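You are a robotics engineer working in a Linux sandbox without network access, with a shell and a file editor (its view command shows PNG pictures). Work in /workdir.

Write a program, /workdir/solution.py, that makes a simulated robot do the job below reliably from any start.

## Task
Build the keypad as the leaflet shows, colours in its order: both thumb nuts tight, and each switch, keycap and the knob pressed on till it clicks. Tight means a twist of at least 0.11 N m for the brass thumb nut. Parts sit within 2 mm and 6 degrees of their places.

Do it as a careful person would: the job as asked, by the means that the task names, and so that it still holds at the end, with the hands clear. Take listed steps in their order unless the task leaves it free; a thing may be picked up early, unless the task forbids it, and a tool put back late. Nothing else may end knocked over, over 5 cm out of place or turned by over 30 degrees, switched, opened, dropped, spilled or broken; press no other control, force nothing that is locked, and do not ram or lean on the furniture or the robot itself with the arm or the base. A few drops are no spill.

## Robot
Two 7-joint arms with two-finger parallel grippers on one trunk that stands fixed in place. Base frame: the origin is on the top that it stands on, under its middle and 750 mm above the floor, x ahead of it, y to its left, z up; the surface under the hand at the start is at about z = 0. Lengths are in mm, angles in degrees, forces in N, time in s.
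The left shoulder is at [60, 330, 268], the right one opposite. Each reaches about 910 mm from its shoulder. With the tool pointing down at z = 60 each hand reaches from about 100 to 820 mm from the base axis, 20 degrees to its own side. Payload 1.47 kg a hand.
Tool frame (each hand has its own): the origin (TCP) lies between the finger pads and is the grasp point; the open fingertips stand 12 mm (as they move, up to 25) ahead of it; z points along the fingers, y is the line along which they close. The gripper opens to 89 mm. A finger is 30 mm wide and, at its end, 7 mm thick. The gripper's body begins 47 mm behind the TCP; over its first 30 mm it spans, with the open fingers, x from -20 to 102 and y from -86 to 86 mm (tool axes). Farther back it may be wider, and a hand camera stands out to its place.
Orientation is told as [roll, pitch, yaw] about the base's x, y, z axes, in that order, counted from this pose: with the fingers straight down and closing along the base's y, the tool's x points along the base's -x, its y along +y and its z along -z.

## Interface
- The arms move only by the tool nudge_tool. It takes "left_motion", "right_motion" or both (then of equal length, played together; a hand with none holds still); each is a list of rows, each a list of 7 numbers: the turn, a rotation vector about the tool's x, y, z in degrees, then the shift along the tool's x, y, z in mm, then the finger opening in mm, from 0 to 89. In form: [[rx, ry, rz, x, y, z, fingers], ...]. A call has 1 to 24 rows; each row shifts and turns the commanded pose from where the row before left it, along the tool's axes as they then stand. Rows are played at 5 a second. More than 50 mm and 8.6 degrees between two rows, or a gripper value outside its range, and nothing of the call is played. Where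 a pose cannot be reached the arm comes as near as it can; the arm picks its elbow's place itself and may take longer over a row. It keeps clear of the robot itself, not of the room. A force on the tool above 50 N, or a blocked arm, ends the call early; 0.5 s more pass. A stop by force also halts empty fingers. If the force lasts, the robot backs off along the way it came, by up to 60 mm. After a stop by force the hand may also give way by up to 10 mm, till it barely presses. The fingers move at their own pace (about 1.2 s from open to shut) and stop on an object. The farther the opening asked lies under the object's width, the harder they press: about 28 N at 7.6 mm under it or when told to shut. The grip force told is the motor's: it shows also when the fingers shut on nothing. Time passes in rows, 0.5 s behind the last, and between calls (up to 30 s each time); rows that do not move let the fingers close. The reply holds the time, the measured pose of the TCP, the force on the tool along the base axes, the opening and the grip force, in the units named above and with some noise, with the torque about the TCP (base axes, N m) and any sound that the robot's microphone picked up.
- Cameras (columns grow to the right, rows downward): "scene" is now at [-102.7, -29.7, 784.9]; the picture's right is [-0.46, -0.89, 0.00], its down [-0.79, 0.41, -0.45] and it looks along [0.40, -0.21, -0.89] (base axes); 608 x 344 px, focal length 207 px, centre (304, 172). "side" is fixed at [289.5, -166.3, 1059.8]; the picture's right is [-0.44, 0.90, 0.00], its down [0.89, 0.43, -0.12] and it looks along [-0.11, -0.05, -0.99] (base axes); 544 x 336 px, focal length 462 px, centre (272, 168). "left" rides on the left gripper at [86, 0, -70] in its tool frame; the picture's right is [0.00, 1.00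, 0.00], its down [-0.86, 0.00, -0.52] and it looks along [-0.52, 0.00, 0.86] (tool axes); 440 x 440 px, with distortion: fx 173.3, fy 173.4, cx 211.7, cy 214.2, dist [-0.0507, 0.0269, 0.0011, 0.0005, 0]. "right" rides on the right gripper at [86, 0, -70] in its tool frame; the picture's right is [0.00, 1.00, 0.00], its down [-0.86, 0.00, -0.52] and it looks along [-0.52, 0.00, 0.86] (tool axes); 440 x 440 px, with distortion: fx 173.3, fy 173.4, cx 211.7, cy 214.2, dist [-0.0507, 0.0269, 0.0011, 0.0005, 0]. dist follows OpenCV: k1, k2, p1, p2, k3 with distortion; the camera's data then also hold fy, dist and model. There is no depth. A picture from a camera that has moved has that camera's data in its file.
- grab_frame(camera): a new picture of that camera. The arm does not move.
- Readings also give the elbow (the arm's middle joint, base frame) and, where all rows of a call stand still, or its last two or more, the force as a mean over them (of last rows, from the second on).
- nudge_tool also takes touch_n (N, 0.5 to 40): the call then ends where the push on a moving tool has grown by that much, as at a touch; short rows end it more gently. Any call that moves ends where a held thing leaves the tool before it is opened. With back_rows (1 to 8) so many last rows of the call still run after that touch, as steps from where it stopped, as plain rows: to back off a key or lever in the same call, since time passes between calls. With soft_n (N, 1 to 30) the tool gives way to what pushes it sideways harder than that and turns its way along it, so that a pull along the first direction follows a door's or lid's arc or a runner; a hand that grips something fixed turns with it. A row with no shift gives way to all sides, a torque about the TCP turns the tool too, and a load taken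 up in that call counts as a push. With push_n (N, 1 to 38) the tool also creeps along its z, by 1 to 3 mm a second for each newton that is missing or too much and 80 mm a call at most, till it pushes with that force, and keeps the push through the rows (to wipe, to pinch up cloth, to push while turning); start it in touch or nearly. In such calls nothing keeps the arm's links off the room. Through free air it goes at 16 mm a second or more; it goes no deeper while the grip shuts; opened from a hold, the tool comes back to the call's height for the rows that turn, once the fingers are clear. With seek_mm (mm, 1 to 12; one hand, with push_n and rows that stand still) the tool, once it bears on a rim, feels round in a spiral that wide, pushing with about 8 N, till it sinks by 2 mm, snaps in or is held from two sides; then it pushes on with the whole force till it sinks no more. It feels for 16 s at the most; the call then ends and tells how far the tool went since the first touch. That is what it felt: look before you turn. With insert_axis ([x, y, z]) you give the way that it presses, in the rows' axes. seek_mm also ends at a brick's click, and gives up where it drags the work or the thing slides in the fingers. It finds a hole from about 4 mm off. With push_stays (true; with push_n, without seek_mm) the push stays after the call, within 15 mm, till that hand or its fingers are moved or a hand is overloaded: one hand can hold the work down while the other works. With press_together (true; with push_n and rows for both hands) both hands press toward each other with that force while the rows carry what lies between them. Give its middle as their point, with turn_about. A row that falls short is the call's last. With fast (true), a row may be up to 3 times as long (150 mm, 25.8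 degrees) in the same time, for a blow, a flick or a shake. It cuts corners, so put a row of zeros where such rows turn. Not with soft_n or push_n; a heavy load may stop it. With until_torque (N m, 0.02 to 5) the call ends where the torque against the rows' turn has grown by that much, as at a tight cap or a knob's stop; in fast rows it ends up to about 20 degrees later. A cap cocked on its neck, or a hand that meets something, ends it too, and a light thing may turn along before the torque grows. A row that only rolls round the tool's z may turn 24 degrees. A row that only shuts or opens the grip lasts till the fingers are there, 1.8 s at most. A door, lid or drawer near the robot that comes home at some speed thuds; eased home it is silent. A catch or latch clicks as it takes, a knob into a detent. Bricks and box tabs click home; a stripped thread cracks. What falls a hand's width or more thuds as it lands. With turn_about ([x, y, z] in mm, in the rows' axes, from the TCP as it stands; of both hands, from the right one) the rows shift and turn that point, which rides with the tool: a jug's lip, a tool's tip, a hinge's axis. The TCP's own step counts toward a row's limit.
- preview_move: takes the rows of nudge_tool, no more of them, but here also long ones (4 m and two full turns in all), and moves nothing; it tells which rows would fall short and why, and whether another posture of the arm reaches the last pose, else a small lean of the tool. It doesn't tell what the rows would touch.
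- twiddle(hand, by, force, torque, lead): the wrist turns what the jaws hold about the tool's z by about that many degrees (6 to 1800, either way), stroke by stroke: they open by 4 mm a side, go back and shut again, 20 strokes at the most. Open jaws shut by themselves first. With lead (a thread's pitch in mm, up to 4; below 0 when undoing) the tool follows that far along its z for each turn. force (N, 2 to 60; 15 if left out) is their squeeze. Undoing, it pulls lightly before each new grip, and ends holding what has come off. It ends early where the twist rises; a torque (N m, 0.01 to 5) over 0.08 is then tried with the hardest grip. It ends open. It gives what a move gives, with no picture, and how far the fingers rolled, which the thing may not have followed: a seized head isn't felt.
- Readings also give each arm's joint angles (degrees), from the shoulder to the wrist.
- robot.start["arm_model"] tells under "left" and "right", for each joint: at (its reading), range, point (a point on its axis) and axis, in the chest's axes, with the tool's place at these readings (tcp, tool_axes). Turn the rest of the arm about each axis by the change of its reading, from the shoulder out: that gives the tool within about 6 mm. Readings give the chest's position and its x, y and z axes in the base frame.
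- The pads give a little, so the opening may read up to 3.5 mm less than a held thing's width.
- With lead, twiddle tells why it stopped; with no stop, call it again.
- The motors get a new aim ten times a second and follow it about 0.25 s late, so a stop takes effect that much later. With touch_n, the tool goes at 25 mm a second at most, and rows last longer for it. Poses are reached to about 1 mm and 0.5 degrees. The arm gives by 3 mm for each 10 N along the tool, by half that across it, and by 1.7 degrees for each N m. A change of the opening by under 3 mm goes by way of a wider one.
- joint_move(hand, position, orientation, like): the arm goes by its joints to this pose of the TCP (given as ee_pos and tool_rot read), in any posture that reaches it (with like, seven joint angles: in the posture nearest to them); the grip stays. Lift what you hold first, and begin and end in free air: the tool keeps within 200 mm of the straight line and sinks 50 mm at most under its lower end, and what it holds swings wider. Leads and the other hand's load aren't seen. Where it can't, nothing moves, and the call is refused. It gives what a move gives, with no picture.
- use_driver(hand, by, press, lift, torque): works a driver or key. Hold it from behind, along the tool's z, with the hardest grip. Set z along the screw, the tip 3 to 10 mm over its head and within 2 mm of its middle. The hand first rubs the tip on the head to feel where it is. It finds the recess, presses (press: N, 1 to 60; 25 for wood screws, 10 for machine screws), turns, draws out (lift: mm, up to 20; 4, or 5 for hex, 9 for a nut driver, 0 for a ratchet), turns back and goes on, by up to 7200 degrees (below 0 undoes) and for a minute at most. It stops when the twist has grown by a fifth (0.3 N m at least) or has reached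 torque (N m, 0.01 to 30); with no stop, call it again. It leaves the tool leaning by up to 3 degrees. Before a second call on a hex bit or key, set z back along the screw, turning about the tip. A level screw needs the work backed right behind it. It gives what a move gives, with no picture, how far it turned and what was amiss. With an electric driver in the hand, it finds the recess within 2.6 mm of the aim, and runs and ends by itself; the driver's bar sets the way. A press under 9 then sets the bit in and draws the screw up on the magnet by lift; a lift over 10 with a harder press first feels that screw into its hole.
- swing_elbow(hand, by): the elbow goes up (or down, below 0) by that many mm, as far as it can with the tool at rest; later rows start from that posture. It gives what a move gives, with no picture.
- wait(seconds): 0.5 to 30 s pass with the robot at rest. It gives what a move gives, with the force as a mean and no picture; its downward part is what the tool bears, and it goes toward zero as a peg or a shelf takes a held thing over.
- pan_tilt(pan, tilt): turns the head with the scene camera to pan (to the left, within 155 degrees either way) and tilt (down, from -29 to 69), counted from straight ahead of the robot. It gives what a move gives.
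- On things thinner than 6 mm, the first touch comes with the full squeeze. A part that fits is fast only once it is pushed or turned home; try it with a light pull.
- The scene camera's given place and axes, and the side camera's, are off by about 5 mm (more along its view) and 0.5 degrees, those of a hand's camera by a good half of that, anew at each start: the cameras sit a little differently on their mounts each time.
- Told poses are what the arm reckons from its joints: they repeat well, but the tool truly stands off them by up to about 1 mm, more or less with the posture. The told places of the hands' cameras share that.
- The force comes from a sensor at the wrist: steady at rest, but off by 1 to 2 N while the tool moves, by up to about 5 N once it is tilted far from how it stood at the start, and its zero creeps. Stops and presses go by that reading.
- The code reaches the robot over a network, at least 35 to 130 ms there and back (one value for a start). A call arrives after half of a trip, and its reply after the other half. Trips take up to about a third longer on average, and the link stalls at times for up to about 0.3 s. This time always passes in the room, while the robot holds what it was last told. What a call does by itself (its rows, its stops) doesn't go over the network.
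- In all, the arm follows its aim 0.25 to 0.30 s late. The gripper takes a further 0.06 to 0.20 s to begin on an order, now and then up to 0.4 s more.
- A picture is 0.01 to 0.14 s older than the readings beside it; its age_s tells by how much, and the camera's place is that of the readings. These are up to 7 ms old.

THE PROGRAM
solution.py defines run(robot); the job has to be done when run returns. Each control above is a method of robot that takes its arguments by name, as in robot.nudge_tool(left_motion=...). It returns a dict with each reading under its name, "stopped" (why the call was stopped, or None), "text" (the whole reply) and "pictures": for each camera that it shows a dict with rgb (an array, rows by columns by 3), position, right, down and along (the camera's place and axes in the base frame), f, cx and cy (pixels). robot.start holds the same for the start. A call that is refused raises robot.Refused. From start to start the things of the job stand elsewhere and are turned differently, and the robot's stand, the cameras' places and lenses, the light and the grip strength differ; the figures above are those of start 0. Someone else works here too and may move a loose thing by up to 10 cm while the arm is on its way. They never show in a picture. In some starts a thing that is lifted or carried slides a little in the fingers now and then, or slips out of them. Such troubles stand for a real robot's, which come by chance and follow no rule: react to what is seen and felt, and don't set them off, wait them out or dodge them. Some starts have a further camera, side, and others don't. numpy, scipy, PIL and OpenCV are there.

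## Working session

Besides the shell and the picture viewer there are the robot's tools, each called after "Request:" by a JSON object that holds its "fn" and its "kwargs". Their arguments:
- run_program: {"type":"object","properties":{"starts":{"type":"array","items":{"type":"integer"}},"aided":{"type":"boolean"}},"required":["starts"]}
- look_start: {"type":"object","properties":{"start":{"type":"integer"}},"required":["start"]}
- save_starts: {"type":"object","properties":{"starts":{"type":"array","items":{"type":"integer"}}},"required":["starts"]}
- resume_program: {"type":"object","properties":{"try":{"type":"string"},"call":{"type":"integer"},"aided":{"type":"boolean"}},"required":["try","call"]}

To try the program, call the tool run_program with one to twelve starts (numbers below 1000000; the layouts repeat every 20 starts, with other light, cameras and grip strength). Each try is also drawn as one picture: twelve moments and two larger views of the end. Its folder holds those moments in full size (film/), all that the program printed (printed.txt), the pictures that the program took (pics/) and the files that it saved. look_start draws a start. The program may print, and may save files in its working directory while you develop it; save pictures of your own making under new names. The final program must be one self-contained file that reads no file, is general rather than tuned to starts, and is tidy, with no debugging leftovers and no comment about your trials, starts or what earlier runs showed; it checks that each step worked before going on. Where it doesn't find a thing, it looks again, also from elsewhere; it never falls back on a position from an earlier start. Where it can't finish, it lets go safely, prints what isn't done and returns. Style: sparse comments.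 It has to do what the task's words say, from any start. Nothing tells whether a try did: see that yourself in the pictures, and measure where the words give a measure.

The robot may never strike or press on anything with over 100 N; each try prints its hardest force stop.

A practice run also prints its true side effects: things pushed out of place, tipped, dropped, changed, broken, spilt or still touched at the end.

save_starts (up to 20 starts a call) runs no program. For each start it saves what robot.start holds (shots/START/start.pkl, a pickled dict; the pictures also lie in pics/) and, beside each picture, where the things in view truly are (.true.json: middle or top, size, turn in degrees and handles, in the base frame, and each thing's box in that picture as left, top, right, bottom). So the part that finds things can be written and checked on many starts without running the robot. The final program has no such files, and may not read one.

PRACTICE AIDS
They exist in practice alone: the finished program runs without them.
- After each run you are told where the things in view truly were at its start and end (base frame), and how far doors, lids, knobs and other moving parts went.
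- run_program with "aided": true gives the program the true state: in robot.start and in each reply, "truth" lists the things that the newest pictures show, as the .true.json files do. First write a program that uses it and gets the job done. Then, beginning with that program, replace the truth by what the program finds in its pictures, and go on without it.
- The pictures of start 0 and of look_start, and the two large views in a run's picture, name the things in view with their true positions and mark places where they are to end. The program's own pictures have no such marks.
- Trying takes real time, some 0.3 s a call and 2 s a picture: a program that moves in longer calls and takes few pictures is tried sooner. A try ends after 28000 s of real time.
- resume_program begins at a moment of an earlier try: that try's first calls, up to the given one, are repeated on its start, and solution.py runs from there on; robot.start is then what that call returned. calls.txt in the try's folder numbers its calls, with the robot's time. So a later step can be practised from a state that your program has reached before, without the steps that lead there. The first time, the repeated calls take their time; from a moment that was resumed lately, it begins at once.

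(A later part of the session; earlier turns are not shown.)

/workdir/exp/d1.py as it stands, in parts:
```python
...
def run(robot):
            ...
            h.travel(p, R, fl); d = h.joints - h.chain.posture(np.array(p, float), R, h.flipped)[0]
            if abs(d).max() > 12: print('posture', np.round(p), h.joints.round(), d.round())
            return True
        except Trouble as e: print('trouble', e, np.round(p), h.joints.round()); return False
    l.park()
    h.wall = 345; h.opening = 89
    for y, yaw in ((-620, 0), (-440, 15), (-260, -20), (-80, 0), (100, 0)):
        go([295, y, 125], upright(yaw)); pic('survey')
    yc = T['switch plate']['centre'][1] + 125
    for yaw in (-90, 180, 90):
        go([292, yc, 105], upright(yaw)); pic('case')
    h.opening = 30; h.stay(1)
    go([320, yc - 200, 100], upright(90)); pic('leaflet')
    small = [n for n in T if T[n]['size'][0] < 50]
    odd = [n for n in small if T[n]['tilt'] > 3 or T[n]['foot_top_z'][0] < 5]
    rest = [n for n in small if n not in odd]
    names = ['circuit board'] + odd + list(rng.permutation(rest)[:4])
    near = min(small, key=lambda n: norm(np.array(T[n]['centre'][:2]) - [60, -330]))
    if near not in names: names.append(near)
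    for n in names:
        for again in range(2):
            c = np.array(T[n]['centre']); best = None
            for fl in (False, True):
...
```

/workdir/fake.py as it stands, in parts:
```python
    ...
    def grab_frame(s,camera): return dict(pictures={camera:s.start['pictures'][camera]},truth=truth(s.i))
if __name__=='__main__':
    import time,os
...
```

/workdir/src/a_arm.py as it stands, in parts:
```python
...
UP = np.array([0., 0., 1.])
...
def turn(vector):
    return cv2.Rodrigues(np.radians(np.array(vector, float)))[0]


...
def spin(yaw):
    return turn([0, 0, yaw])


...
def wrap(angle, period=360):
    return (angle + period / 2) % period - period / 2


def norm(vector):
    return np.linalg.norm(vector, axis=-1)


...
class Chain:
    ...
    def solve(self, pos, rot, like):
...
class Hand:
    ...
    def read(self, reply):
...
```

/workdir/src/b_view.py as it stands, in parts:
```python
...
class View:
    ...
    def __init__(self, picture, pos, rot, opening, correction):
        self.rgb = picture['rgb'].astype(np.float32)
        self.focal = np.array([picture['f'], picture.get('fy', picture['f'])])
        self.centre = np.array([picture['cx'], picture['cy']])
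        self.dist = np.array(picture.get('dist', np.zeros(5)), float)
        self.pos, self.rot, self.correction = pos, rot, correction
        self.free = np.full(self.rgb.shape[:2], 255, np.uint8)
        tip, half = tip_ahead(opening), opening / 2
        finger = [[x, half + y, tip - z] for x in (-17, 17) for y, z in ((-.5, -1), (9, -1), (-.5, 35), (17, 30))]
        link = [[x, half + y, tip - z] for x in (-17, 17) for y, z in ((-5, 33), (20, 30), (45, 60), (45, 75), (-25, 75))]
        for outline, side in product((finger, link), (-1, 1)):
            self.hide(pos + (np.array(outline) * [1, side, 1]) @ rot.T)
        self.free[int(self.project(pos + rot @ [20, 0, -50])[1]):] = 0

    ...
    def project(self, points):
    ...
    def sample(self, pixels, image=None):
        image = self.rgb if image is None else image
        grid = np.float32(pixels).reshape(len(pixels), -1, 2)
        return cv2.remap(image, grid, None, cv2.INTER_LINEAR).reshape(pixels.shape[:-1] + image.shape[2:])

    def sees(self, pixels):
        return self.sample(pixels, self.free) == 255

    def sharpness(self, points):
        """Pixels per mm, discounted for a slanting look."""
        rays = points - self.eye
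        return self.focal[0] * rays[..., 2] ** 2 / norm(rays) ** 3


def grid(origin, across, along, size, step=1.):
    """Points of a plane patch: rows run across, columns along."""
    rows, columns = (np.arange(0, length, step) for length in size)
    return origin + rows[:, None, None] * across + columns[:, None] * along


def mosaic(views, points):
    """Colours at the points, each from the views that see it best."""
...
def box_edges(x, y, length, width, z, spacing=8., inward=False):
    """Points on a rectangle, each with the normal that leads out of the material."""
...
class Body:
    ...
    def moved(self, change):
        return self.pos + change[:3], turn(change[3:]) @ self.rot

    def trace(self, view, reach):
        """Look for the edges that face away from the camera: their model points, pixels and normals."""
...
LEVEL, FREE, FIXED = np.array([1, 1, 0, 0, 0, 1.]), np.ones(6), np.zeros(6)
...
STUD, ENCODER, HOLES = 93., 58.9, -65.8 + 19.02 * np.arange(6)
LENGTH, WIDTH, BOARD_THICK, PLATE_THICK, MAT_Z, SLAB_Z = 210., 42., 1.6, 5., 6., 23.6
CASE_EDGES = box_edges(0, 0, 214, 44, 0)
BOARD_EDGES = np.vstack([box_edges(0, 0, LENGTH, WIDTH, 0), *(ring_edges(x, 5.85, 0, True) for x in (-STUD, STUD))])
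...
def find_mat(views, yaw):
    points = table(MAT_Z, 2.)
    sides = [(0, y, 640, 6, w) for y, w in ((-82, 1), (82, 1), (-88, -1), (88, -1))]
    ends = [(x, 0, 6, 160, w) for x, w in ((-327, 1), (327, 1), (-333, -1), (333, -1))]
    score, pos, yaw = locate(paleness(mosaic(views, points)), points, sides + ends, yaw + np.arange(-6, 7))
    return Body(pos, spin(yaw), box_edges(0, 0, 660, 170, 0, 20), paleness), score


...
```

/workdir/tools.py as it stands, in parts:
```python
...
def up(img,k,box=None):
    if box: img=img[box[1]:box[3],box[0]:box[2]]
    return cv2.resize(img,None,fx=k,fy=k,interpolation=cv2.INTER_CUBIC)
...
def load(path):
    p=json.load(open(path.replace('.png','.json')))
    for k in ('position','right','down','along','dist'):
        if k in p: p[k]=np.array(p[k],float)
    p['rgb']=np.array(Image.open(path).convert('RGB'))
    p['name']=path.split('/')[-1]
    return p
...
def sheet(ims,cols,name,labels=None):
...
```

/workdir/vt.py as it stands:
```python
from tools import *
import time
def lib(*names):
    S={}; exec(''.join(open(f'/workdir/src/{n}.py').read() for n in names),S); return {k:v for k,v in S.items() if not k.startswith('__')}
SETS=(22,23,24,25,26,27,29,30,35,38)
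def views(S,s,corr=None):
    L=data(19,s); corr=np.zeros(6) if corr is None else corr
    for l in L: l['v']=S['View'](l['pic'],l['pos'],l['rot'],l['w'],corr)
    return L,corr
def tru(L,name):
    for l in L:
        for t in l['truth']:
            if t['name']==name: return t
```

View /workdir/tmp/a.png

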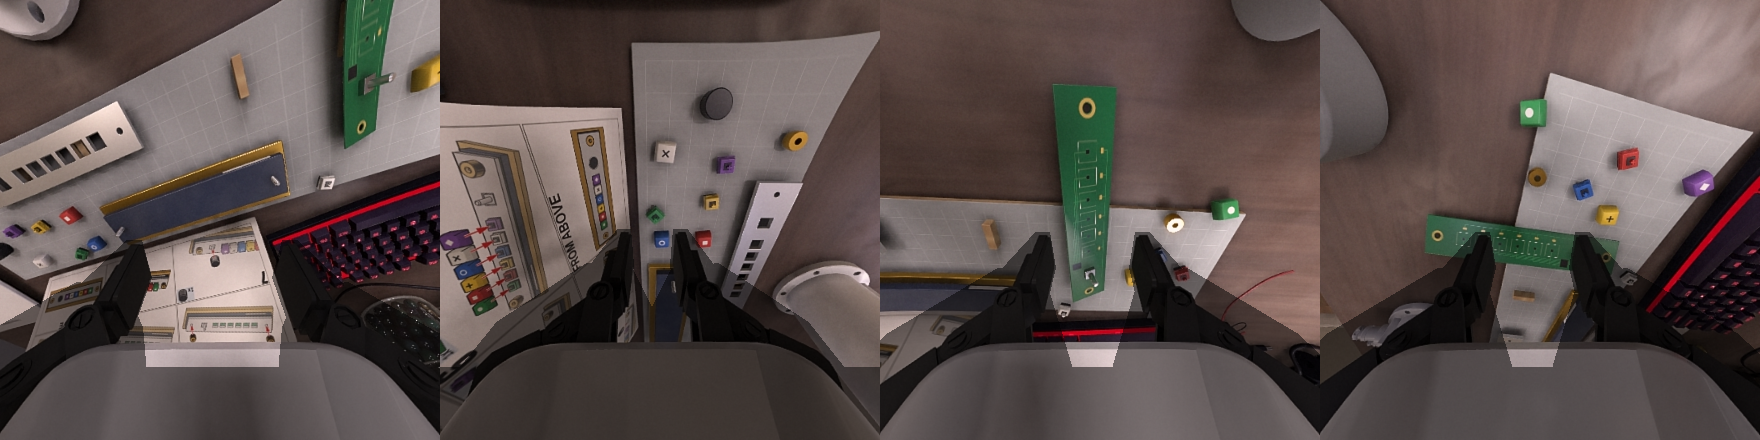

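```bash
cd /workdir && python3 - <<'E'
s=open('src/b_view.py').read()
s=s.replace("rot @ [20, 0, -50]","rot @ [33, 0, -47]").replace("6., 23.6","6., 22.8")
s=s.replace("((-5, 33), (20, 30), (45, 60), (45, 75), (-25, 75))","((-5, 33), (20, 30), (38, 60), (38, 75), (-25, 75))")
open('src/b_view.py','w').write(s)
E
cat > src/c_parts.py <<'E'


# ---------------------------------------------------------------- the small parts, by drawing and comparing

HUES = {'red': 0, 'yellow': 43, 'green': 135, 'blue': 218, 'purple': 275}
COLOURS = [*HUES, 'white']
MAIN, DARK, LIGHT = np.eye(3)


def square(half, other=None):
    return np.array([[1, 1], [-1, 1], [-1, -1], [1, -1]]) * [half, other or half]


def disc(radius):
    return np.array([spin(angle)[:2, 0] for angle in range(0, 360, 24)]) * radius * 1.007


class Shape:
    """A stack of tapered prisms (z, z, outline, outline, paint) with flat marks (z, outline, paint) on its ends."""

    def __init__(self, kind, colour, layers, marks, rests):
        self.kind, self.colour, self.rests = kind, colour, rests
        self.name = f'{colour} {kind}'
        self.round = len(layers[0][2]) > 4
        self.height = max(layer[1] for layer in layers)
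        self.width = 2 * max(layer[2].max() for layer in layers)
        faces = []
        for z0, z1, low, high, paint in layers:
            low, high = np.insert(low, 2, z0, 1), np.insert(high, 2, z1, 1)
            walls = [np.array([low[i - 1], low[i], high[i], high[i - 1]]) for i in range(len(low))]
            faces += [(face, paint, (z0 + z1) / 2) for face in (*walls, high, low[::-1])]
        for z, outline, paint in marks:
            faces.append((np.insert(outline if z else outline[::-1], 2, z, 1), paint, z or -1))
        self.points = np.vstack([face for face, _, _ in faces]) - UP * self.height / 2
        self.starts = np.cumsum([0] + [len(face) for face, _, _ in faces])
        self.normals = np.array([np.cross(face[1] - face[0], face[2] - face[1]) for face, _, _ in faces])
        self.normals /= norm(self.normals)[:, None]
        self.paints = 255 * np.array([paint for _, paint, _ in faces])
        self.levels = np.array([level for _, _, level in faces]) - self.height / 2

    def depth(self, rot):
        """How far it reaches under its middle."""
        return -(self.points @ rot[2]).min()


def switch(colour):
    return Shape('switch', colour, [(0, 1, square(6), square(6.95), DARK), (1, 5, square(6.95), square(6.95), DARK),
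                                    (5, 5.8, square(7.8), square(7.8), MAIN), (5.8, 11, square(6.75), square(6.35), MAIN),
                                    (11, 11.6, square(3.35), square(3.35), DARK),
                                    *((11.6, 15.2, bar, bar, MAIN) for bar in (square(1.95, .6), square(.6, 1.95)))], [], (78, 105, 137))


def keycap(colour):
    bars, slant = [square(3.6, .6), square(.6, 3.6)], spin(45)[:2, :2]
    symbol = {'green': [(disc(3.2), LIGHT)], 'red': [(square(2.8), LIGHT)], 'purple': [(square(2.7) @ slant, LIGHT)],
              'blue': [(disc(3.5), LIGHT), (disc(2.2), MAIN)], 'yellow': [(bar, DARK) for bar in bars],
              'white': [(bar @ slant, DARK) for bar in bars]}[colour]
    return Shape('keycap', colour, [(0, 12, square(9), square(7.25), MAIN)], [(12, *mark) for mark in symbol], (98, 180))


SHAPES = {shape.name: shape for shape in [
    *map(switch, COLOURS), *map(keycap, COLOURS),
    Shape('nut', 'brass', [(0, 2.5, disc(6), disc(6), MAIN), (2.5, 11, disc(8), disc(8), MAIN)],
          [(z, disc(2.7), DARK) for z in (0, 11)], (90, 180)),
    Shape('knob', 'black', [(0, 16, disc(10.45), disc(10.45), MAIN)], [(0, disc(3.2), DARK)], (90,))]}


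class Patch:
    """The window of a view around a point."""
    ZOOM = 4

    def __init__(self, view, point, radius=19):
        self.view, self.eye = view, view.eye
        ball = view.project(point + radius * np.array([p for p in product((-1, 0, 1), repeat=3) if any(p)]) /
                            np.sqrt([[np.count_nonzero(p)] for p in product((-1, 0, 1), repeat=3) if any(p)]))
        self.corner = ball.min(0).round()
        width, height = np.clip(ball.max(0) - self.corner + 1, 8, 90).astype(int)
        pixels = self.corner + np.stack(np.meshgrid(np.arange(width), np.arange(height)), -1)
        self.rgb = view.sample(pixels)
        window = np.zeros((height, width), np.float32)
        cv2.fillConvexPoly(window, cv2.convexHull(np.int32(ball - self.corner + .5)), 1)
        self.free = np.float32(view.sees(pixels))
        self.weight = (window * self.free).ravel()
        self.shown = self.weight.sum() / max(1, window.sum())
        self.spread = max(1.5, np.sqrt(window.sum()) / 15)
        self.light = max(40., np.percentile(self.rgb.mean(-1), 70))
        self.blank = self.robust(self.rgb - self.backdrop(self.free)) ** 2

    def backdrop(self, weight):
        sums = np.dstack([self.rgb * weight[..., None], weight])
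        sums = cv2.GaussianBlur(sums, (0, 0), self.spread) + 1e-3 * sums.mean((0, 1)) + 1e-9
        return sums[..., :3] / sums[..., 3:]

    def robust(self, miss):
        miss = miss.reshape(-1, 3) / self.light
        miss = miss - .5 * (miss @ np.full((3, 1), 1 / 3, np.float32))
        return (miss * (self.weight / (1 + np.einsum('ij,ij->i', miss, miss) / .01) ** .25)[:, None]).ravel()

    def draw(self, shape, pos, rot):
        """How much of each pixel each paint covers, and which way the main paint faces there."""
        pixels = self.view.project(pos + shape.points @ rot.T)
        pixels = np.int32(((pixels - self.corner + .5) * self.ZOOM - .5) * 16)
        eye = (self.eye - pos) @ rot
        facing = np.einsum('ij,ij->i', eye - shape.points[shape.starts[:-1]], shape.normals) > 0
        slopes = (127 * (shape.normals @ rot.T + 1) * shape.paints[:, :1] / 255).tolist()
        paints = shape.paints.tolist()
        height, width = self.free.shape
        canvas = np.zeros((2, height * self.ZOOM, width * self.ZOOM, 3), np.uint8)
        for i in np.argsort(-abs(shape.levels - eye[2]), kind='stable'):
            if facing[i]:
                outline = pixels[shape.starts[i]:shape.starts[i + 1]]
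                cv2.fillConvexPoly(canvas[0], outline, paints[i], shift=4)
                cv2.fillConvexPoly(canvas[1], outline, slopes[i], shift=4)
        return [cv2.GaussianBlur(np.float32(cv2.resize(layer, (width, height), interpolation=cv2.INTER_AREA)) / 255, (5, 5), .7)
                for layer in canvas]

    def compare(self, shape, pos, rot):
        """Misses between the picture and the part at this pose, lit as suits it best; also its main colour."""
        cover, slope = self.draw(shape, pos, rot)
        rest = np.clip(1 - cover.sum(-1), 0, 1)
        own = (self.rgb - rest[..., None] * self.backdrop(rest ** 6 * self.free)).reshape(-1, 3)
        terms = np.dstack([cover, 2 * slope - cover[..., :1]]).reshape(-1, 6)
        terms[:, 3:] -= terms[:, :1] * terms[:, 3:].sum(0) / (terms[:, 0].sum() + 1e-3)
        usual = self.light * np.array([[{'black': .4, 'white': 1.3}.get(shape.colour, 1)], [.35], [1.5], [0], [0], [0]])
        trust = np.array([[2 * (shape.colour in ('black', 'white'))], [3], [1], [.5], [.5], [.5]]) + 1e-3
        weighted = terms.T * self.weight
        colours = np.linalg.solve(weighted @ terms + np.diagflat(trust), weighted @ own + trust * usual)
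        return np.r_[self.robust(own - np.float32(terms @ colours)),
                     (.2 * np.sqrt(trust) * (colours - usual) / self.light).ravel()], colours[0]


class Part(Body):
    """A small part; its position is the middle of its axis."""

    def __init__(self, shape, pos, rot):
        super().__init__(pos, rot)
        self.shape = shape

    def misses(self, patches, change=FIXED):
        pos, rot = self.moved(change)
        return np.concatenate([patch.compare(self.shape, pos, rot)[0] for patch in patches])

    def rate(self, patches):
        """Share of the windows' detail that the part explains."""
        self.match = 1 - np.sum(self.misses(patches) ** 2) / sum(patch.blank.sum() + 1e-6 for patch in patches)
        return self.match

    def fit(self, patches, slack, rounds=6):
        probes = np.diag(slack * [.4, .4, .4, 3, 3, 3])[slack > 0]
        misses = self.misses(patches)
        for _ in range(rounds):
            slopes = np.array([self.misses(patches, probe) - self.misses(patches, -probe) for probe in probes]) / 2
            gram = slopes @ slopes.T
            step = -np.linalg.solve(gram + (.004 * np.trace(gram) + 1e-9) * np.eye(len(probes)), slopes @ misses)
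            trials = [(self.misses(patches, gain * step @ probes), gain) for gain in (1, 2.2)]
            better, gain = min(trials, key=lambda trial: trial[0] @ trial[0])
            if better @ better >= misses @ misses:
                break
            misses, (self.pos, self.rot) = better, self.moved(gain * step @ probes)
            if abs(gain * step).max() < .2:
                break
        self.rate(patches)
        return self


def patches_at(views, point, count):
    patches = [Patch(view, point) for view in sorted(views, key=lambda view: -view.sharpness(point))
               if view.sharpness(point) > .3 and view.sees(view.project(point[None]))[0]]
    return [patch for patch in patches if patch.shown > .6][:count]


def colour_name(rgb):
    """Name of the strongest colour among white-balanced pixels; None where all are grey."""
    rgb = rgb.reshape(-1, 3)
    strength = np.ptp(rgb, axis=1) / (rgb.max(1) + 20)
    strong = rgb[strength >= np.percentile(strength, 70)].mean(0)
    hue, saturation, _ = cv2.cvtColor(np.float32([[strong]]), cv2.COLOR_RGB2HSV)[0, 0]
    return min(HUES, key=lambda name: abs(wrap(hue - HUES[name]))) if saturation > .38 else None


def spots(views, points, allowed):
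    """Places where something of a small part's size stands out from its surroundings."""
    image = np.uint8(np.clip(mosaic(views, points), 0, 255))
    backdrop = np.float32(cv2.medianBlur(image, 45))
    contrast = (image - backdrop) / (backdrop.mean(-1, keepdims=True) + 30)
    contrast = np.minimum(norm(contrast - .5 * contrast.mean(-1, keepdims=True)), .3) * allowed
    energy = cv2.GaussianBlur(np.float32(contrast), (0, 0), 5.5)
    peaks = (energy == cv2.dilate(energy, np.ones((17, 17)))) & (energy > .05)
    return points[peaks][np.argsort(-energy[peaks])], contrast


def recognise(views, spot, floor, white):
    """The part that best explains what the views show at a spot, or None."""
    patches = patches_at(views, spot, 3)
    if not patches:
        return None
    view = patches[0].view
    colour = colour_name(view.sample(view.project(grid(spot - [6, 6, 0], *np.eye(3)[:2], (13, 13)))) / white)
    names = [f'{colour or "white"} {kind}' for kind in ('switch', 'keycap')]
    names += {'yellow': ['brass nut'], None: ['black knob']}.get(colour, [])

    def guess(shape, rot):
        z = floor + shape.depth(rot)
        part = Part(shape, spot + (view.eye - spot) * (z - spot[2]) / (view.eye[2] - spot[2]), rot)
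        part.rate(patches[:1])
        return part

    def best(parts, count):
        return sorted(parts, key=lambda part: -part.match)[:count]

    finds = []
    for shape in map(SHAPES.get, names):
        seed, = best([guess(shape, spin(yaw)) for yaw in range(0, 1 if shape.round else 90, 15)], 1)
        finds.append(seed.fit(patches[:1], LEVEL).fit(patches, FREE))
    if best(finds, 1)[0].match < .75 or best(finds, 1)[0].tilt > 10:
        for shape in map(SHAPES.get, names):
            seeds = best([guess(shape, spin(yaw) @ turn([0, tilt, 0])) for tilt in (*shape.rests, 35) for yaw in range(0, 360, 20)], 10)
            seeds = best([seed.fit(patches[:2], LEVEL, 2) for seed in seeds], 3)
            finds += [seed.fit(patches, FREE) for seed in seeds]
    return best(finds, 1)[0]
E
cat >> vt.py <<'E'
def things(L):
    T=[]
    for l in L:
        for t in l['truth']:
            if t['size'][0]<50 and not any(u['name']==t['name'] and np.linalg.norm(np.subtract(u['centre'],t['centre']))<4 for u in T): T.append(t)
    return T
def short(n): return n.replace('key switch','switch').replace('thumb ','').replace('volume','black').rstrip('2')
def show(S,part,patches,k=3):
    ims=[]
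    for p in patches:
        c,sl=p.draw(part.shape,part.pos,part.rot); m,col=p.compare(part.shape,part.pos,part.rot)
        r=np.abs(m[:p.rgb.size].reshape(p.rgb.shape))*900
        ims.append(np.vstack([up(p.rgb,k),up(sl*255+c[...,2:]*255+(1-c.sum(-1,keepdims=True))*60,k),up(r,k)]))
    return ims
E
cat > t1.py <<'E'
from vt import *
import sys
S=lib('a_arm','b_view','c_parts'); globals().update(S)
cal=pickle.load(open('tmp/cal19.pkl','rb'))
ims=[];lab=[]
for s in map(int,sys.argv[1:]):
    L,corr=views(S,s,cal[s]-[0,0,.35,0,0,0]); V=[l['v'] for l in L]; yp=tru(L,'switch plate')['centre'][1]
    white=np.median(mosaic(V[:5],grid(np.array([170,yp-200,6.]),*np.eye(3)[:2],(160,650),4)).reshape(-1,3),0); white/=white.mean()
    for n in dict.fromkeys(l['tag'].split('|')[0] for l in L if '|' in l['tag'] and 'board' not in l['tag']):
        ls=[l for l in L if l['tag'] in(n+'|A',n+'|B')][-2:]
        t=min([t for t in ls[-1]['truth'] if t['name']==n.rstrip('2')],key=lambda t:norm(np.array(t['centre'][:2])-ls[-1]['pos'][:2]),default=None)
        if t is None: continue
        c=np.array(t['centre']); t0=time.time()
        p=recognise([l['v'] for l in ls],c+[1.2,-1,0],6*(t['foot_top_z'][0]>4),white)
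        if p is None: print(s,n,'none'); continue
        bad=p.shape.name!=short(n) or abs(p.tilt-t['tilt'])>8 or norm(p.pos-c)>1.8
        print(s,'%-14s'%short(n),'!!'+p.shape.name if bad else '',p.pos-c,'yaw %.1f tilt %.0f/%d m%.2f %.1fs'%(0 if p.shape.round else wrap(p.yaw-t['yaw'],90),p.tilt,t['tilt'],p.match,time.time()-t0))
        if bad or t['tilt']>3 or len(ims)<8: ims+=show(S,p,patches_at([l['v'] for l in ls],c,2),2); lab+=[s]*2
sheet(ims,18,'a',lab+['']*9)
E
python3 t1.py 23 24 25 27 35
```

```text
23 blue switch     [-0.45  0.76  0.44] yaw 2.7 tilt 105/105 m0.32 1.5s
23 green keycap    [-0.01  0.16  0.8 ] yaw 0.8 tilt 2/0 m0.44 2.1s
23 red switch      [ 0.16  0.75 -0.4 ] yaw 0.9 tilt 0/0 m0.56 1.8s
23 yellow switch   [-0.16 -0.23 -0.4 ] yaw -0.1 tilt 0/0 m0.51 2.4s
23 white keycap    [ 0.03 -0.72  0.06] yaw 0.6 tilt 2/0 m0.54 2.6s
23 green switch    [-0.25 -0.26 -0.4 ] yaw 1.1 tilt 0/0 m0.29 1.6s
24 brass nut      !!brass nut [ 1.09 -0.35 -0.79] yaw 0.0 tilt 15/0 m0.39 2.4s
24 blue switch     [-0.29 -0.44 -1.27] yaw -4.1 tilt 129/137 m0.45 1.5s
24 green switch    [ 0.17 -0.07 -0.73] yaw 0.8 tilt 1/0 m0.19 1.7s
24 purple keycap   [-0.52 -0.07 -0.09] yaw -0.3 tilt 1/0 m0.37 1.7s
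24 yellow keycap   [-0.43 -0.32 -0.33] yaw -0.3 tilt 1/0 m0.48 2.5s
24 blue keycap     [-0.34  0.47 -0.18] yaw 0.1 tilt 3/0 m0.28 1.2s
24 red keycap      [-0.3   0.66 -0.12] yaw 2.0 tilt 6/0 m0.35 1.2s
25 brass nut       [-0.88 -0.2  -0.86] yaw 0.0 tilt 88/90 m0.13 2.3s
25 yellow switch   [-0.25 -0.11 -0.4 ] yaw 0.5 tilt 0/0 m0.42 2.3s
25 green keycap    [ 0.29 -0.14  0.6 ] yaw 0.2 tilt 1/0 m0.56 1.6s
25 brass nut       [ 0.53 -0.22 -0.8 ] yaw 0.0 tilt 5/0 m0.50 3.1s
25 white keycap    [ 0.06 -0.71 -0.11] yaw 1.6 tilt 2/0 m0.37 2.2s
25 red keycap      [ 0.01  0.55 -0.54] yaw 1.0 tilt 3/0 m0.43 1.2s
27 brass nut       [-0.01 -0.14 -0.53] yaw 0.0 tilt 47/43 m0.30 3.2s
27 red keycap      [ 0.08 -0.24  0.23] yaw 0.7 tilt 2/0 m0.47 2.0s
27 yellow keycap   [0.62 0.45 0.7 ] yaw 0.1 tilt 1/0 m0.43 4.1s
27 blue keycap     [ 0.19 -0.24  0.39] yaw 0.8 tilt 1/0 m0.52 2.5s
27 green switch    [ 0.08 -0.47 -0.47] yaw -0.3 tilt 2/0 m0.31 2.3s
35 green keycap    [-0.33 -0.64  1.07] yaw -0.7 tilt 21/24 m0.46 2.7sTraceback (most recent call last):
  File "/workdir/t1.py", line 11, in <module>
    t=min([t for t in ls[-1]['truth'] if t['name']==n.rstrip('2')],key=lambda t:norm(np.array(t['centre'][:2])-ls[-1]['pos'][:2]),default=None)
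                      ~~^^^^
IndexError: list index out of range
```

View /workdir/tmp/a.png

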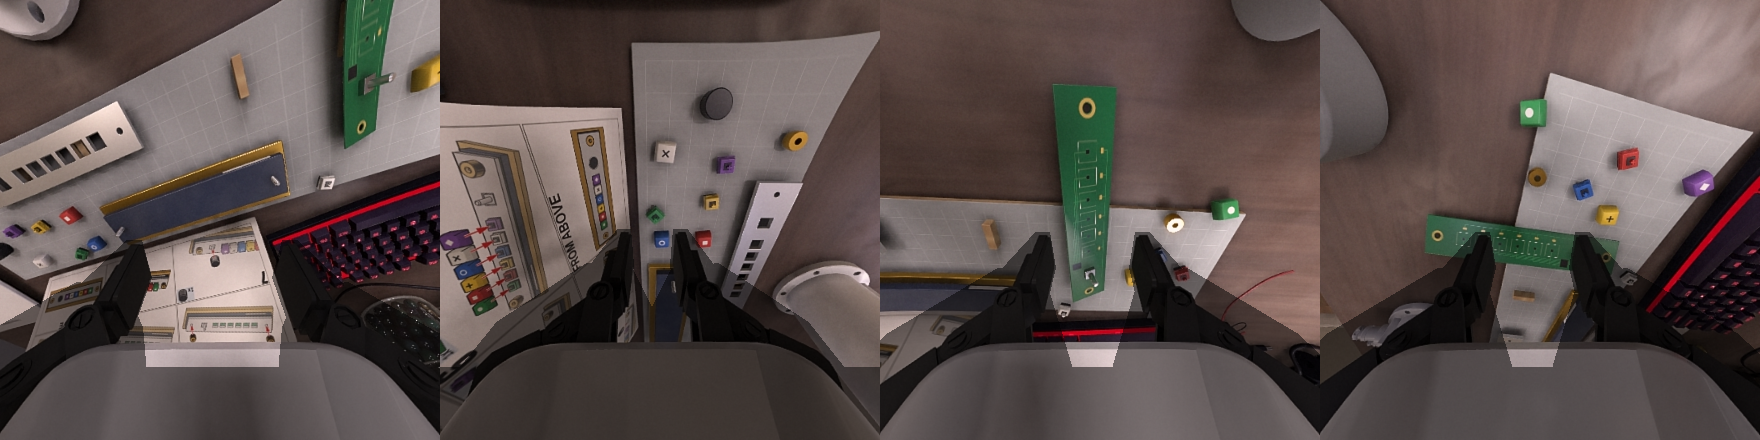

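```bash
cd /workdir && sed -i "s/\[-2:\]$/[-2:]\n        if len(ls)<2: continue/" t1.py && python3 t1.py 23 24 >/dev/null; cp tmp/a.png tmp/b.png
```

```text
(no output)
```

View /workdir/tmp/b.png

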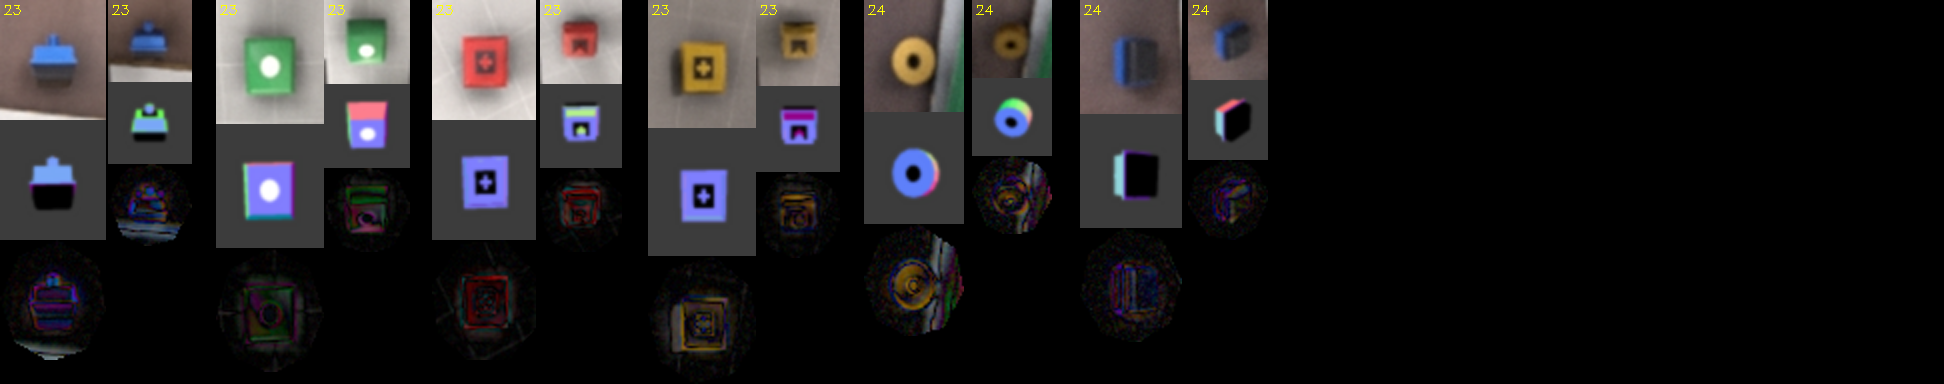

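```bash
cd /workdir && python3 - <<'E'
s=open('src/c_parts.py').read()
a=s.index("class Patch:"); b=s.index("    def draw(self")
s=s[:a]+'''class Patch:
    """The window of a view around a point."""
    ZOOM = 4
    BALL = np.array([point / norm(point) for point in np.array(list(product((-1, 0, 1), repeat=3))) if point.any()])

    def __init__(self, view, point, mat, radius=18):
        self.view, self.eye = view, view.eye
        ball = view.project(point + radius * self.BALL)
        self.corner = ball.min(0).round()
        width, height = np.clip(ball.max(0) - self.corner + 1, 8, 90).astype(int)
        pixels = self.corner + np.stack(np.meshgrid(np.arange(width), np.arange(height)), -1)
        self.rgb = cv2.GaussianBlur(view.sample(pixels), (5, 5), .7)
        self.free = np.float32(view.sees(pixels))
        window = self.filled(cv2.convexHull(np.float32(ball))[:, 0])
        self.weight = (window * self.free).ravel()
        self.shown = self.weight.sum() / max(1, window.sum())
        self.spread = max(1.5, np.sqrt(window.sum()) / 13)
        self.light = max(40., np.percentile(self.rgb.mean(-1), 70))
        half = np.array(MAT_SIZE) / 2
        rim = np.clip(((point - mat.pos) @ mat.rot)[:2] + disc(45), -half, half)
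        on_mat = cv2.GaussianBlur(self.filled(view.project(mat.pos + rim @ mat.rot.T[:2])), (5, 5), 1)
        self.zones = [zone for zone in (on_mat, 1 - on_mat) if zone.max() > .01]
        self.blank = self.robust(self.rgb - self.backdrop(self.free))

    def filled(self, outline):
        canvas = np.zeros(self.free.shape, np.float32)
        return cv2.fillPoly(canvas, [np.int32((outline - self.corner) * 16)], 1, shift=4)

    def backdrop(self, weight):
        """The smooth ground, on and off the mat, continued from the weighted pixels."""
        ground = 0
        for zone in self.zones:
            sums = np.dstack([self.rgb, np.ones_like(zone)]) * (weight * zone ** 2)[..., None]
            sums = cv2.GaussianBlur(sums, (0, 0), self.spread) + 1e-3 * sums.mean((0, 1)) + 1e-9
            ground = ground + zone[..., None] * sums[..., :3] / sums[..., 3:]
        return ground

    def robust(self, miss):
        miss = miss.reshape(-1, 3) / self.light
        miss = miss - .5 * (miss @ np.full((3, 1), 1 / 3, np.float32))
        return miss * (self.weight / (1 + np.einsum('ij,ij->i', miss, miss) / .02) ** .25)[:, None]

'''+s[b:]
s=s.replace("/ 255, (5, 5), .7)\n","/ 255, (7, 7), 1)\n")
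a=s.index("        usual = self.light"); b=s.index("class Part(Body)")
s=s[:a]+'''        main = {'black': .4, 'white': 1.3}.get(shape.colour, 1)
        usual = self.light * np.array([[main], [.4], [1.5], [0], [0], [0]])
        trust = np.array([[1e-3 if main == 1 else 2], [2], [.5], [.3], [.3], [.3]])
        weighted = terms.T * self.weight
        colours = np.linalg.solve(weighted @ terms + np.diagflat(trust), weighted @ own + trust * usual)
        odd = .2 * np.sqrt(trust) * (colours - usual) / self.light
        return np.vstack([self.robust(own - np.float32(terms @ colours)), odd]), colours[0], rest.ravel() < .97


'''+s[b:]
s=s.replace("for patch in patches])\n\n    def rate","for patch in patches]).ravel()\n\n    def rate")
a=s.index("    def rate(self"); b=s.index("    def fit(self")
s=s[:a]+'''    def rate(self, patches):
        """Note what is left unexplained in the windows, and the share of its own pixels' detail that the part explains."""
        misses, colours, masks = zip(*(patch.compare(self.shape, self.pos, self.rot) for patch in patches))
        self.cost, self.rgb = sum(np.sum(miss ** 2) for miss in misses), np.mean(colours, 0)
        left = sum(np.sum(miss[:len(mask)][mask] ** 2) for miss, mask in zip(misses, masks))
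        self.match = 1 - left / sum(np.sum(patch.blank[mask] ** 2) + 1e-6 for patch, mask in zip(patches, masks))
        return self

'''+s[b:]
s=s.replace("        self.rate(patches)\n        return self\n","        return self.rate(patches)\n")
s=s.replace("def patches_at(views, point, count):","def patches_at(views, point, mat, count):").replace("Patch(view, point) for","Patch(view, point, mat) for")
a=s.index("def recognise(")
s=s[:a]+'''def floor_at(mat, point, margin=0):
    return MAT_Z * np.all(abs((point - mat.pos) @ mat.rot)[:2] < np.array(MAT_SIZE) / 2 + margin)


def recognise(views, spot, mat, white):
    """The parts that may explain what the views show at a spot, the best first."""
    patches = patches_at(views, spot, mat, 3)
    if not patches:
        return []
    view = patches[0].view
    colour = colour_name(view.sample(view.project(grid(spot - [6, 6, 0], *np.eye(3)[:2], (13, 13)))) / white)
    names = [f'{colour or "white"} {kind}' for kind in ('switch', 'keycap')]
    shapes = [SHAPES[name] for name in names + {'yellow': ['brass nut'], None: ['black knob']}.get(colour, [])]

    def guess(shape, rot):
        z = floor_at(mat, spot) + shape.depth(rot)
        return Part(shape, spot + (view.eye - spot) * (z - spot[2]) / (view.eye[2] - spot[2]), rot).rate(patches[:1])

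    def best(parts, count=None):
        return sorted(parts, key=lambda part: part.cost * (1 + .12 * (part.tilt > 1)))[:count]

    finds = []
    for shape in shapes:
        seed, = best([guess(shape, spin(yaw)) for yaw in range(0, 1 if shape.round else 90, 15)], 1)
        finds.append(seed.fit(patches[:1], LEVEL).fit(patches, UPRIGHT))
    if best(finds)[0].match < SURE or floor_at(mat, spot, 12) != floor_at(mat, spot, -6):
        for shape in shapes:
            seeds = [guess(shape, spin(yaw) @ turn([0, tilt, 0])) for tilt in (*shape.rests, 30) for yaw in range(0, 360, 20)]
            seeds = best([seed.fit(patches[:2], LEVEL, 2) for seed in best(seeds, 8)], 2)
            finds += [part for part in (seed.fit(patches, FREE, 9) for seed in seeds) if part.tilt > 12]
    return best(finds)
'''
s=s.replace("MAIN, DARK, LIGHT = np.eye(3)\n","MAIN, DARK, LIGHT = np.eye(3)\nUPRIGHT = np.array([1, 1, 1, 0, 0, 1.])\nSURE = .8\n")
open('src/c_parts.py','w').write(s)
s=open('src/b_view.py').read()
s=s.replace("CASE_EDGES =","MAT_SIZE = 660., 170.\nCASE_EDGES =",1).replace("box_edges(0, 0, 660, 170, 0, 20)","box_edges(0, 0, *MAT_SIZE, 0, 20)")
open('src/b_view.py','w').write(s)
s=open('vt.py').read()
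s=s.replace("m,col=p.compare","m,col,_=p.compare").replace("m[:p.rgb.size]","m.ravel()[:p.rgb.size]")
s+='''
def setup(S,s):
    cal=pickle.load(open('/workdir/tmp/cal19.pkl','rb'))
    L,corr=views(S,s,cal[s]-[0,0,.35,0,0,0]); V=[l['v'] for l in L]; yp=tru(L,'switch plate')['centre'][1]
    white=np.median(S['mosaic'](V[:5],S['grid'](np.array([170,yp-200,6.]),*np.eye(3)[:2],(160,650),4)).reshape(-1,3),0); white/=white.mean()
    return L,V,yp,white,S['Body']([250.9,yp+125,6],S['spin'](-90))
'''
open('vt.py','w').write(s)
E
cat > t1.py <<'E'
from vt import *
import sys
cv2.setNumThreads(1)
S=lib('a_arm','b_view','c_parts'); globals().update(S)
ims=[];lab=[];E=[]
for s in map(int,sys.argv[2:]):
    L,V,yp,white,mat=setup(S,s)
    for n in dict.fromkeys(l['tag'].split('|')[0] for l in L if '|' in l['tag'] and 'board' not in l['tag']):
        ls=[l for l in L if l['tag'] in(n+'|A',n+'|B')][-2:]
        if len(ls)<2: continue
        t=min([t for t in ls[-1]['truth'] if t['name']==n.rstrip('2')],key=lambda t:norm(np.array(t['centre'][:2])-ls[-1]['pos'][:2]),default=None)
        if t is None: continue
        c=np.array(t['centre']); t0=time.time()
        F=recognise([l['v'] for l in ls],c+[1.2,-1,0],mat,white)
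        if not F: print(s,n,'none'); continue
        p=F[0]; o=[f for f in F if f.shape is not p.shape or abs(f.tilt-p.tilt)>20][0]
        bad=p.shape.name!=short(n) or abs(p.tilt-t['tilt'])>8 or norm(p.pos-c)>1.8
        if not bad and p.tilt<1: E.append([*(p.pos-c),0 if p.shape.round else wrap(p.yaw-t['yaw'],90),p.match,o.cost/p.cost,time.time()-t0])
        if bad or t['tilt']>3 or p.match<.7 or o.cost/p.cost<1.25: print(s,'%-14s'%short(n),'!!'+p.shape.name if bad else '',p.pos-c,'yaw %.1f tilt %.0f/%d m%.2f next %s %.0f x%.2f'%(0 if p.shape.round else wrap(p.yaw-t['yaw'],90),p.tilt,t['tilt'],p.match,o.shape.kind,o.tilt,o.cost/p.cost))
        if bad or p.match<.7: ims+=show(S,p,patches_at([l['v'] for l in ls],c,mat,2),2); lab+=[s]*2
E=np.array(E); print(len(E),E.mean(0),E.std(0),E.min(0))
if ims: sheet(ims,18,sys.argv[1],lab+['']*9)
E
export OMP_NUM_THREADS=1 OPENBLAS_NUM_THREADS=1; python3 t1.py a 22 23 24 25 26 > tmp/o1 2>&1 & python3 t1.py b 27 29 30 35 38 > tmp/o2 2>&1; wait; cat tmp/o1 tmp/o2
```

```text
22 green switch    [-0.12  0.11 -0.24] yaw 0.4 tilt 0/0 m0.51 next keycap 14 x1.35
22 purple switch   [ 0.03  0.23 -0.41] yaw -0.3 tilt 0/0 m0.43 next keycap 15 x1.24
22 brass nut       [-0.07  0.11 -0.25] yaw 0.0 tilt 0/0 m0.64 next nut 174 x1.12
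23 blue switch     [-0.35  0.89  0.38] yaw 4.3 tilt 103/105 m0.61 next keycap 25 x2.67
23 green keycap    [0.15 0.13 1.27] yaw 0.9 tilt 0/0 m0.58 next switch 0 x2.75
23 red switch      [ 0.16  0.78 -0.4 ] yaw 0.9 tilt 0/0 m0.67 next keycap 0 x1.82
23 yellow switch   [-0.16 -0.17 -0.57] yaw 0.4 tilt 0/0 m0.63 next keycap 0 x1.63
23 white keycap    [ 0.1  -0.54  0.  ] yaw 0.5 tilt 0/0 m0.64 next switch 0 x1.29
23 green switch    [-0.1  -0.18 -0.4 ] yaw 2.0 tilt 0/0 m0.48 next switch 155 x1.27
24 brass nut       [-0.24 -0.38 -1.57] yaw 0.0 tilt 0/0 m0.57 next keycap 0 x1.83
24 blue switch     [-0.29 -0.43 -1.2 ] yaw -4.1 tilt 129/137 m0.63 next keycap 104 x2.41
24 green switch    [ 0.18  0.06 -1.05] yaw -0.5 tilt 0/0 m0.34 next keycap 0 x1.37
24 purple keycap   [-0.46 -0.24 -0.06] yaw 0.1 tilt 0/0 m0.55 next switch 0 x2.71
24 yellow keycap   [-0.43 -0.3  -0.8 ] yaw -0.2 tilt 0/0 m0.57 next switch 0 x1.58
24 blue keycap     [-0.3   0.17 -0.21] yaw 0.7 tilt 0/0 m0.43 next switch 156 x1.97
24 red keycap      [-0.2   0.33 -0.2 ] yaw 1.4 tilt 0/0 m0.48 next switch 156 x2.36
25 brass nut       [-0.89 -0.15 -0.05] yaw 0.0 tilt 88/90 m0.31 next switch 86 x1.42
25 yellow switch   [-0.05 -0.12 -0.6 ] yaw 0.5 tilt 0/0 m0.54 next keycap 0 x1.36
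25 brass nut       [ 0.05 -0.29 -0.83] yaw 0.0 tilt 0/0 m0.64 next nut 171 x1.16
25 white keycap    [ 0.32 -0.7  -0.18] yaw 1.6 tilt 0/0 m0.48 next switch 0 x1.33
25 red keycap      [ 0.09 -0.04  0.  ] yaw -0.0 tilt 0/0 m0.53 next switch 94 x2.46
26 white switch    [ 0.37 -0.37  0.71] yaw 3.5 tilt 104/105 m0.67 next keycap 126 x2.48
26 brass nut      !!brass nut [-0.21 -0.88 -0.63] yaw 0.0 tilt 16/0 m0.59 next keycap 0 x2.29
26 green switch    [ 0.09  0.62 -0.4 ] yaw -0.1 tilt 0/0 m0.42 next keycap 0 x1.42
26 red keycap      [0.1  0.78 0.51] yaw 0.9 tilt 0/0 m0.62 next switch 0 x2.13
26 brass nut      !!brass nut [ 1.75  0.22 -0.87] yaw 0.0 tilt 19/0 m0.66 next keycap 0 x2.54
26 yellow keycap   [-0.52  0.04  0.  ] yaw 0.2 tilt 0/0 m0.65 next switch 0 x1.96
25 [-0.1   0.03 -0.25  0.45  0.57  1.86  2.05] [0.25 0.36 0.58 0.61 0.11 0.62 0.62] [-0.52 -0.7  -1.57 -0.51  0.34  1.12  1.12]
27 brass nut       [-0.07 -0.1  -0.67] yaw 0.0 tilt 47/43 m0.59 next nut 0 x1.72
27 red keycap      [ 0.05 -0.47  0.32] yaw 0.9 tilt 0/0 m0.58 next switch 159 x2.76
27 yellow keycap   [0.65 0.39 0.  ] yaw 0.6 tilt 0/0 m0.46 next switch 0 x1.36
27 blue keycap     [ 0.27 -0.21  0.13] yaw 0.8 tilt 0/0 m0.66 next switch 0 x1.98
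27 green switch    [ 0.01 -0.5  -0.27] yaw -0.7 tilt 0/0 m0.56 next keycap 32 x1.81
29 blue switch     [-0.03  0.23 -1.02] yaw -0.8 tilt 0/0 m0.67 next keycap 0 x1.27
29 red keycap      [ 0.24 -0.07  0.01] yaw 0.9 tilt 0/0 m0.56 next switch 93 x2.45
29 green switch    [ 0.18  0.19 -0.4 ] yaw -0.3 tilt 0/0 m0.46 next keycap 0 x1.28
29 white keycap    [ 0.21 -0.29  0.  ] yaw -0.2 tilt 0/0 m0.44 next switch 0 x1.30
29 green keycap    [ 0.01  0.27 -0.35] yaw 0.5 tilt 0/0 m0.64 next switch 0 x2.56
30 white switch    [ 0.45  0.19 -0.09] yaw 1.3 tilt 0/0 m0.59 next keycap 0 x1.52
30 brass nut       [-0.43  0.41 -0.8 ] yaw 0.0 tilt 0/0 m0.67 next keycap 0 x2.39
30 blue switch     [-0.38 -1.34 -0.4 ] yaw 0.9 tilt 0/0 m0.45 next keycap 0 x1.09
35 green keycap    [-0.29 -0.65  1.06] yaw -0.5 tilt 22/24 m0.63 next keycap 0 x1.67
35 yellow keycap   [-0.55 -1.01  1.03] yaw 0.1 tilt 17/23 m0.43 next nut 0 x1.46
35 brass nut       [-0.13 -0.62 -0.05] yaw 0.0 tilt 0/0 m0.47 next keycap 0 x1.63
35 blue switch     [-0.01 -0.63 -0.4 ] yaw 0.1 tilt 0/0 m0.54 next keycap 0 x1.38
35 green switch    [-1.2  -0.15 -0.4 ] yaw 1.7 tilt 0/0 m0.47 next keycap 0 x1.43
35 brass nut      !!brass nut [ 0.74 -1.03 -0.95] yaw 0.0 tilt 16/0 m0.73 next keycap 0 x2.73
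38 green keycap    [-0.29  0.11  0.09] yaw 2.0 tilt 24/24 m0.66 next keycap 0 x1.78
38 green switch    [ 0.18  0.04 -0.78] yaw -1.1 tilt 0/0 m0.60 next keycap 33 x1.50
38 blue keycap     [ 0.13 -0.14  0.3 ] yaw 1.0 tilt 0/0 m0.66 next switch 0 x2.03
38 blue switch     [-0.   -0.16 -0.44] yaw -0.2 tilt 0/0 m0.65 next keycap 0 x1.51
38 white keycap    [ 0.27 -0.01 -0.48] yaw 0.7 tilt 0/0 m0.56 next switch 0 x1.37
38 red keycap      [-0.07  0.32 -0.26] yaw 0.5 tilt 0/0 m0.55 next switch 92 x2.49
24 [-0.   -0.16 -0.21  0.29  0.59  1.95  1.95] [0.35 0.42 0.45 0.67 0.09 0.64 0.58] [-1.2  -1.34 -1.11 -1.09  0.44  1.09  1.09]
```

```bash
cd /workdir && cat > t2.py <<'E'
from vt import *
cv2.setNumThreads(1)
S=lib('a_arm','b_view','c_parts'); globals().update(S)
D=[]
for s in SETS:
    L,V,yp,white,mat=setup(S,s)
    for n in dict.fromkeys(l['tag'].split('|')[0] for l in L if '|' in l['tag'] and 'board' not in l['tag']):
        ls=[l for l in L if l['tag'] in(n+'|A',n+'|B')][-2:]
        if len(ls)<2: continue
        t=min([t for t in ls[-1]['truth'] if t['name']==n.rstrip('2')],key=lambda t:norm(np.array(t['centre'][:2])-ls[-1]['pos'][:2]),default=None)
        if t is None or t['tilt']>2: continue
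        sh=SHAPES[short(n)]; c=np.array([*t['centre'][:2],6*(t['foot_top_z'][0]>3)+sh.height/2]); P=patches_at([l['v'] for l in ls],c,mat,2)
        D.append((s,Part(sh,c,spin(t['yaw'])).fit(P,LEVEL),P))
if __name__=='__main__':
  ims=[]
  for kind in ('switch','keycap','nut'):
    for s,p,P in [d for d in D if d[1].shape.kind==kind][1:12:3]:
        for q in P:
            c,sl=q.draw(p.shape,p.pos,p.rot); m,col,_=q.compare(p.shape,p.pos,p.rot); r=128+m.ravel()[:q.rgb.size].reshape(q.rgb.shape)*700
            h,w=q.free.shape; f=lambda im: up(cv2.getRectSubPix(np.float32(im),(36,36),(w/2,h/2)),5)
            raw=q.view.sample(q.corner+np.stack(np.meshgrid(np.arange(w),np.arange(h)),-1))
            ims.append(np.vstack([f(raw),f(r)]))
  sheet(ims,8,'a')
E
python3 t2.py
```

```text
(no output)
```

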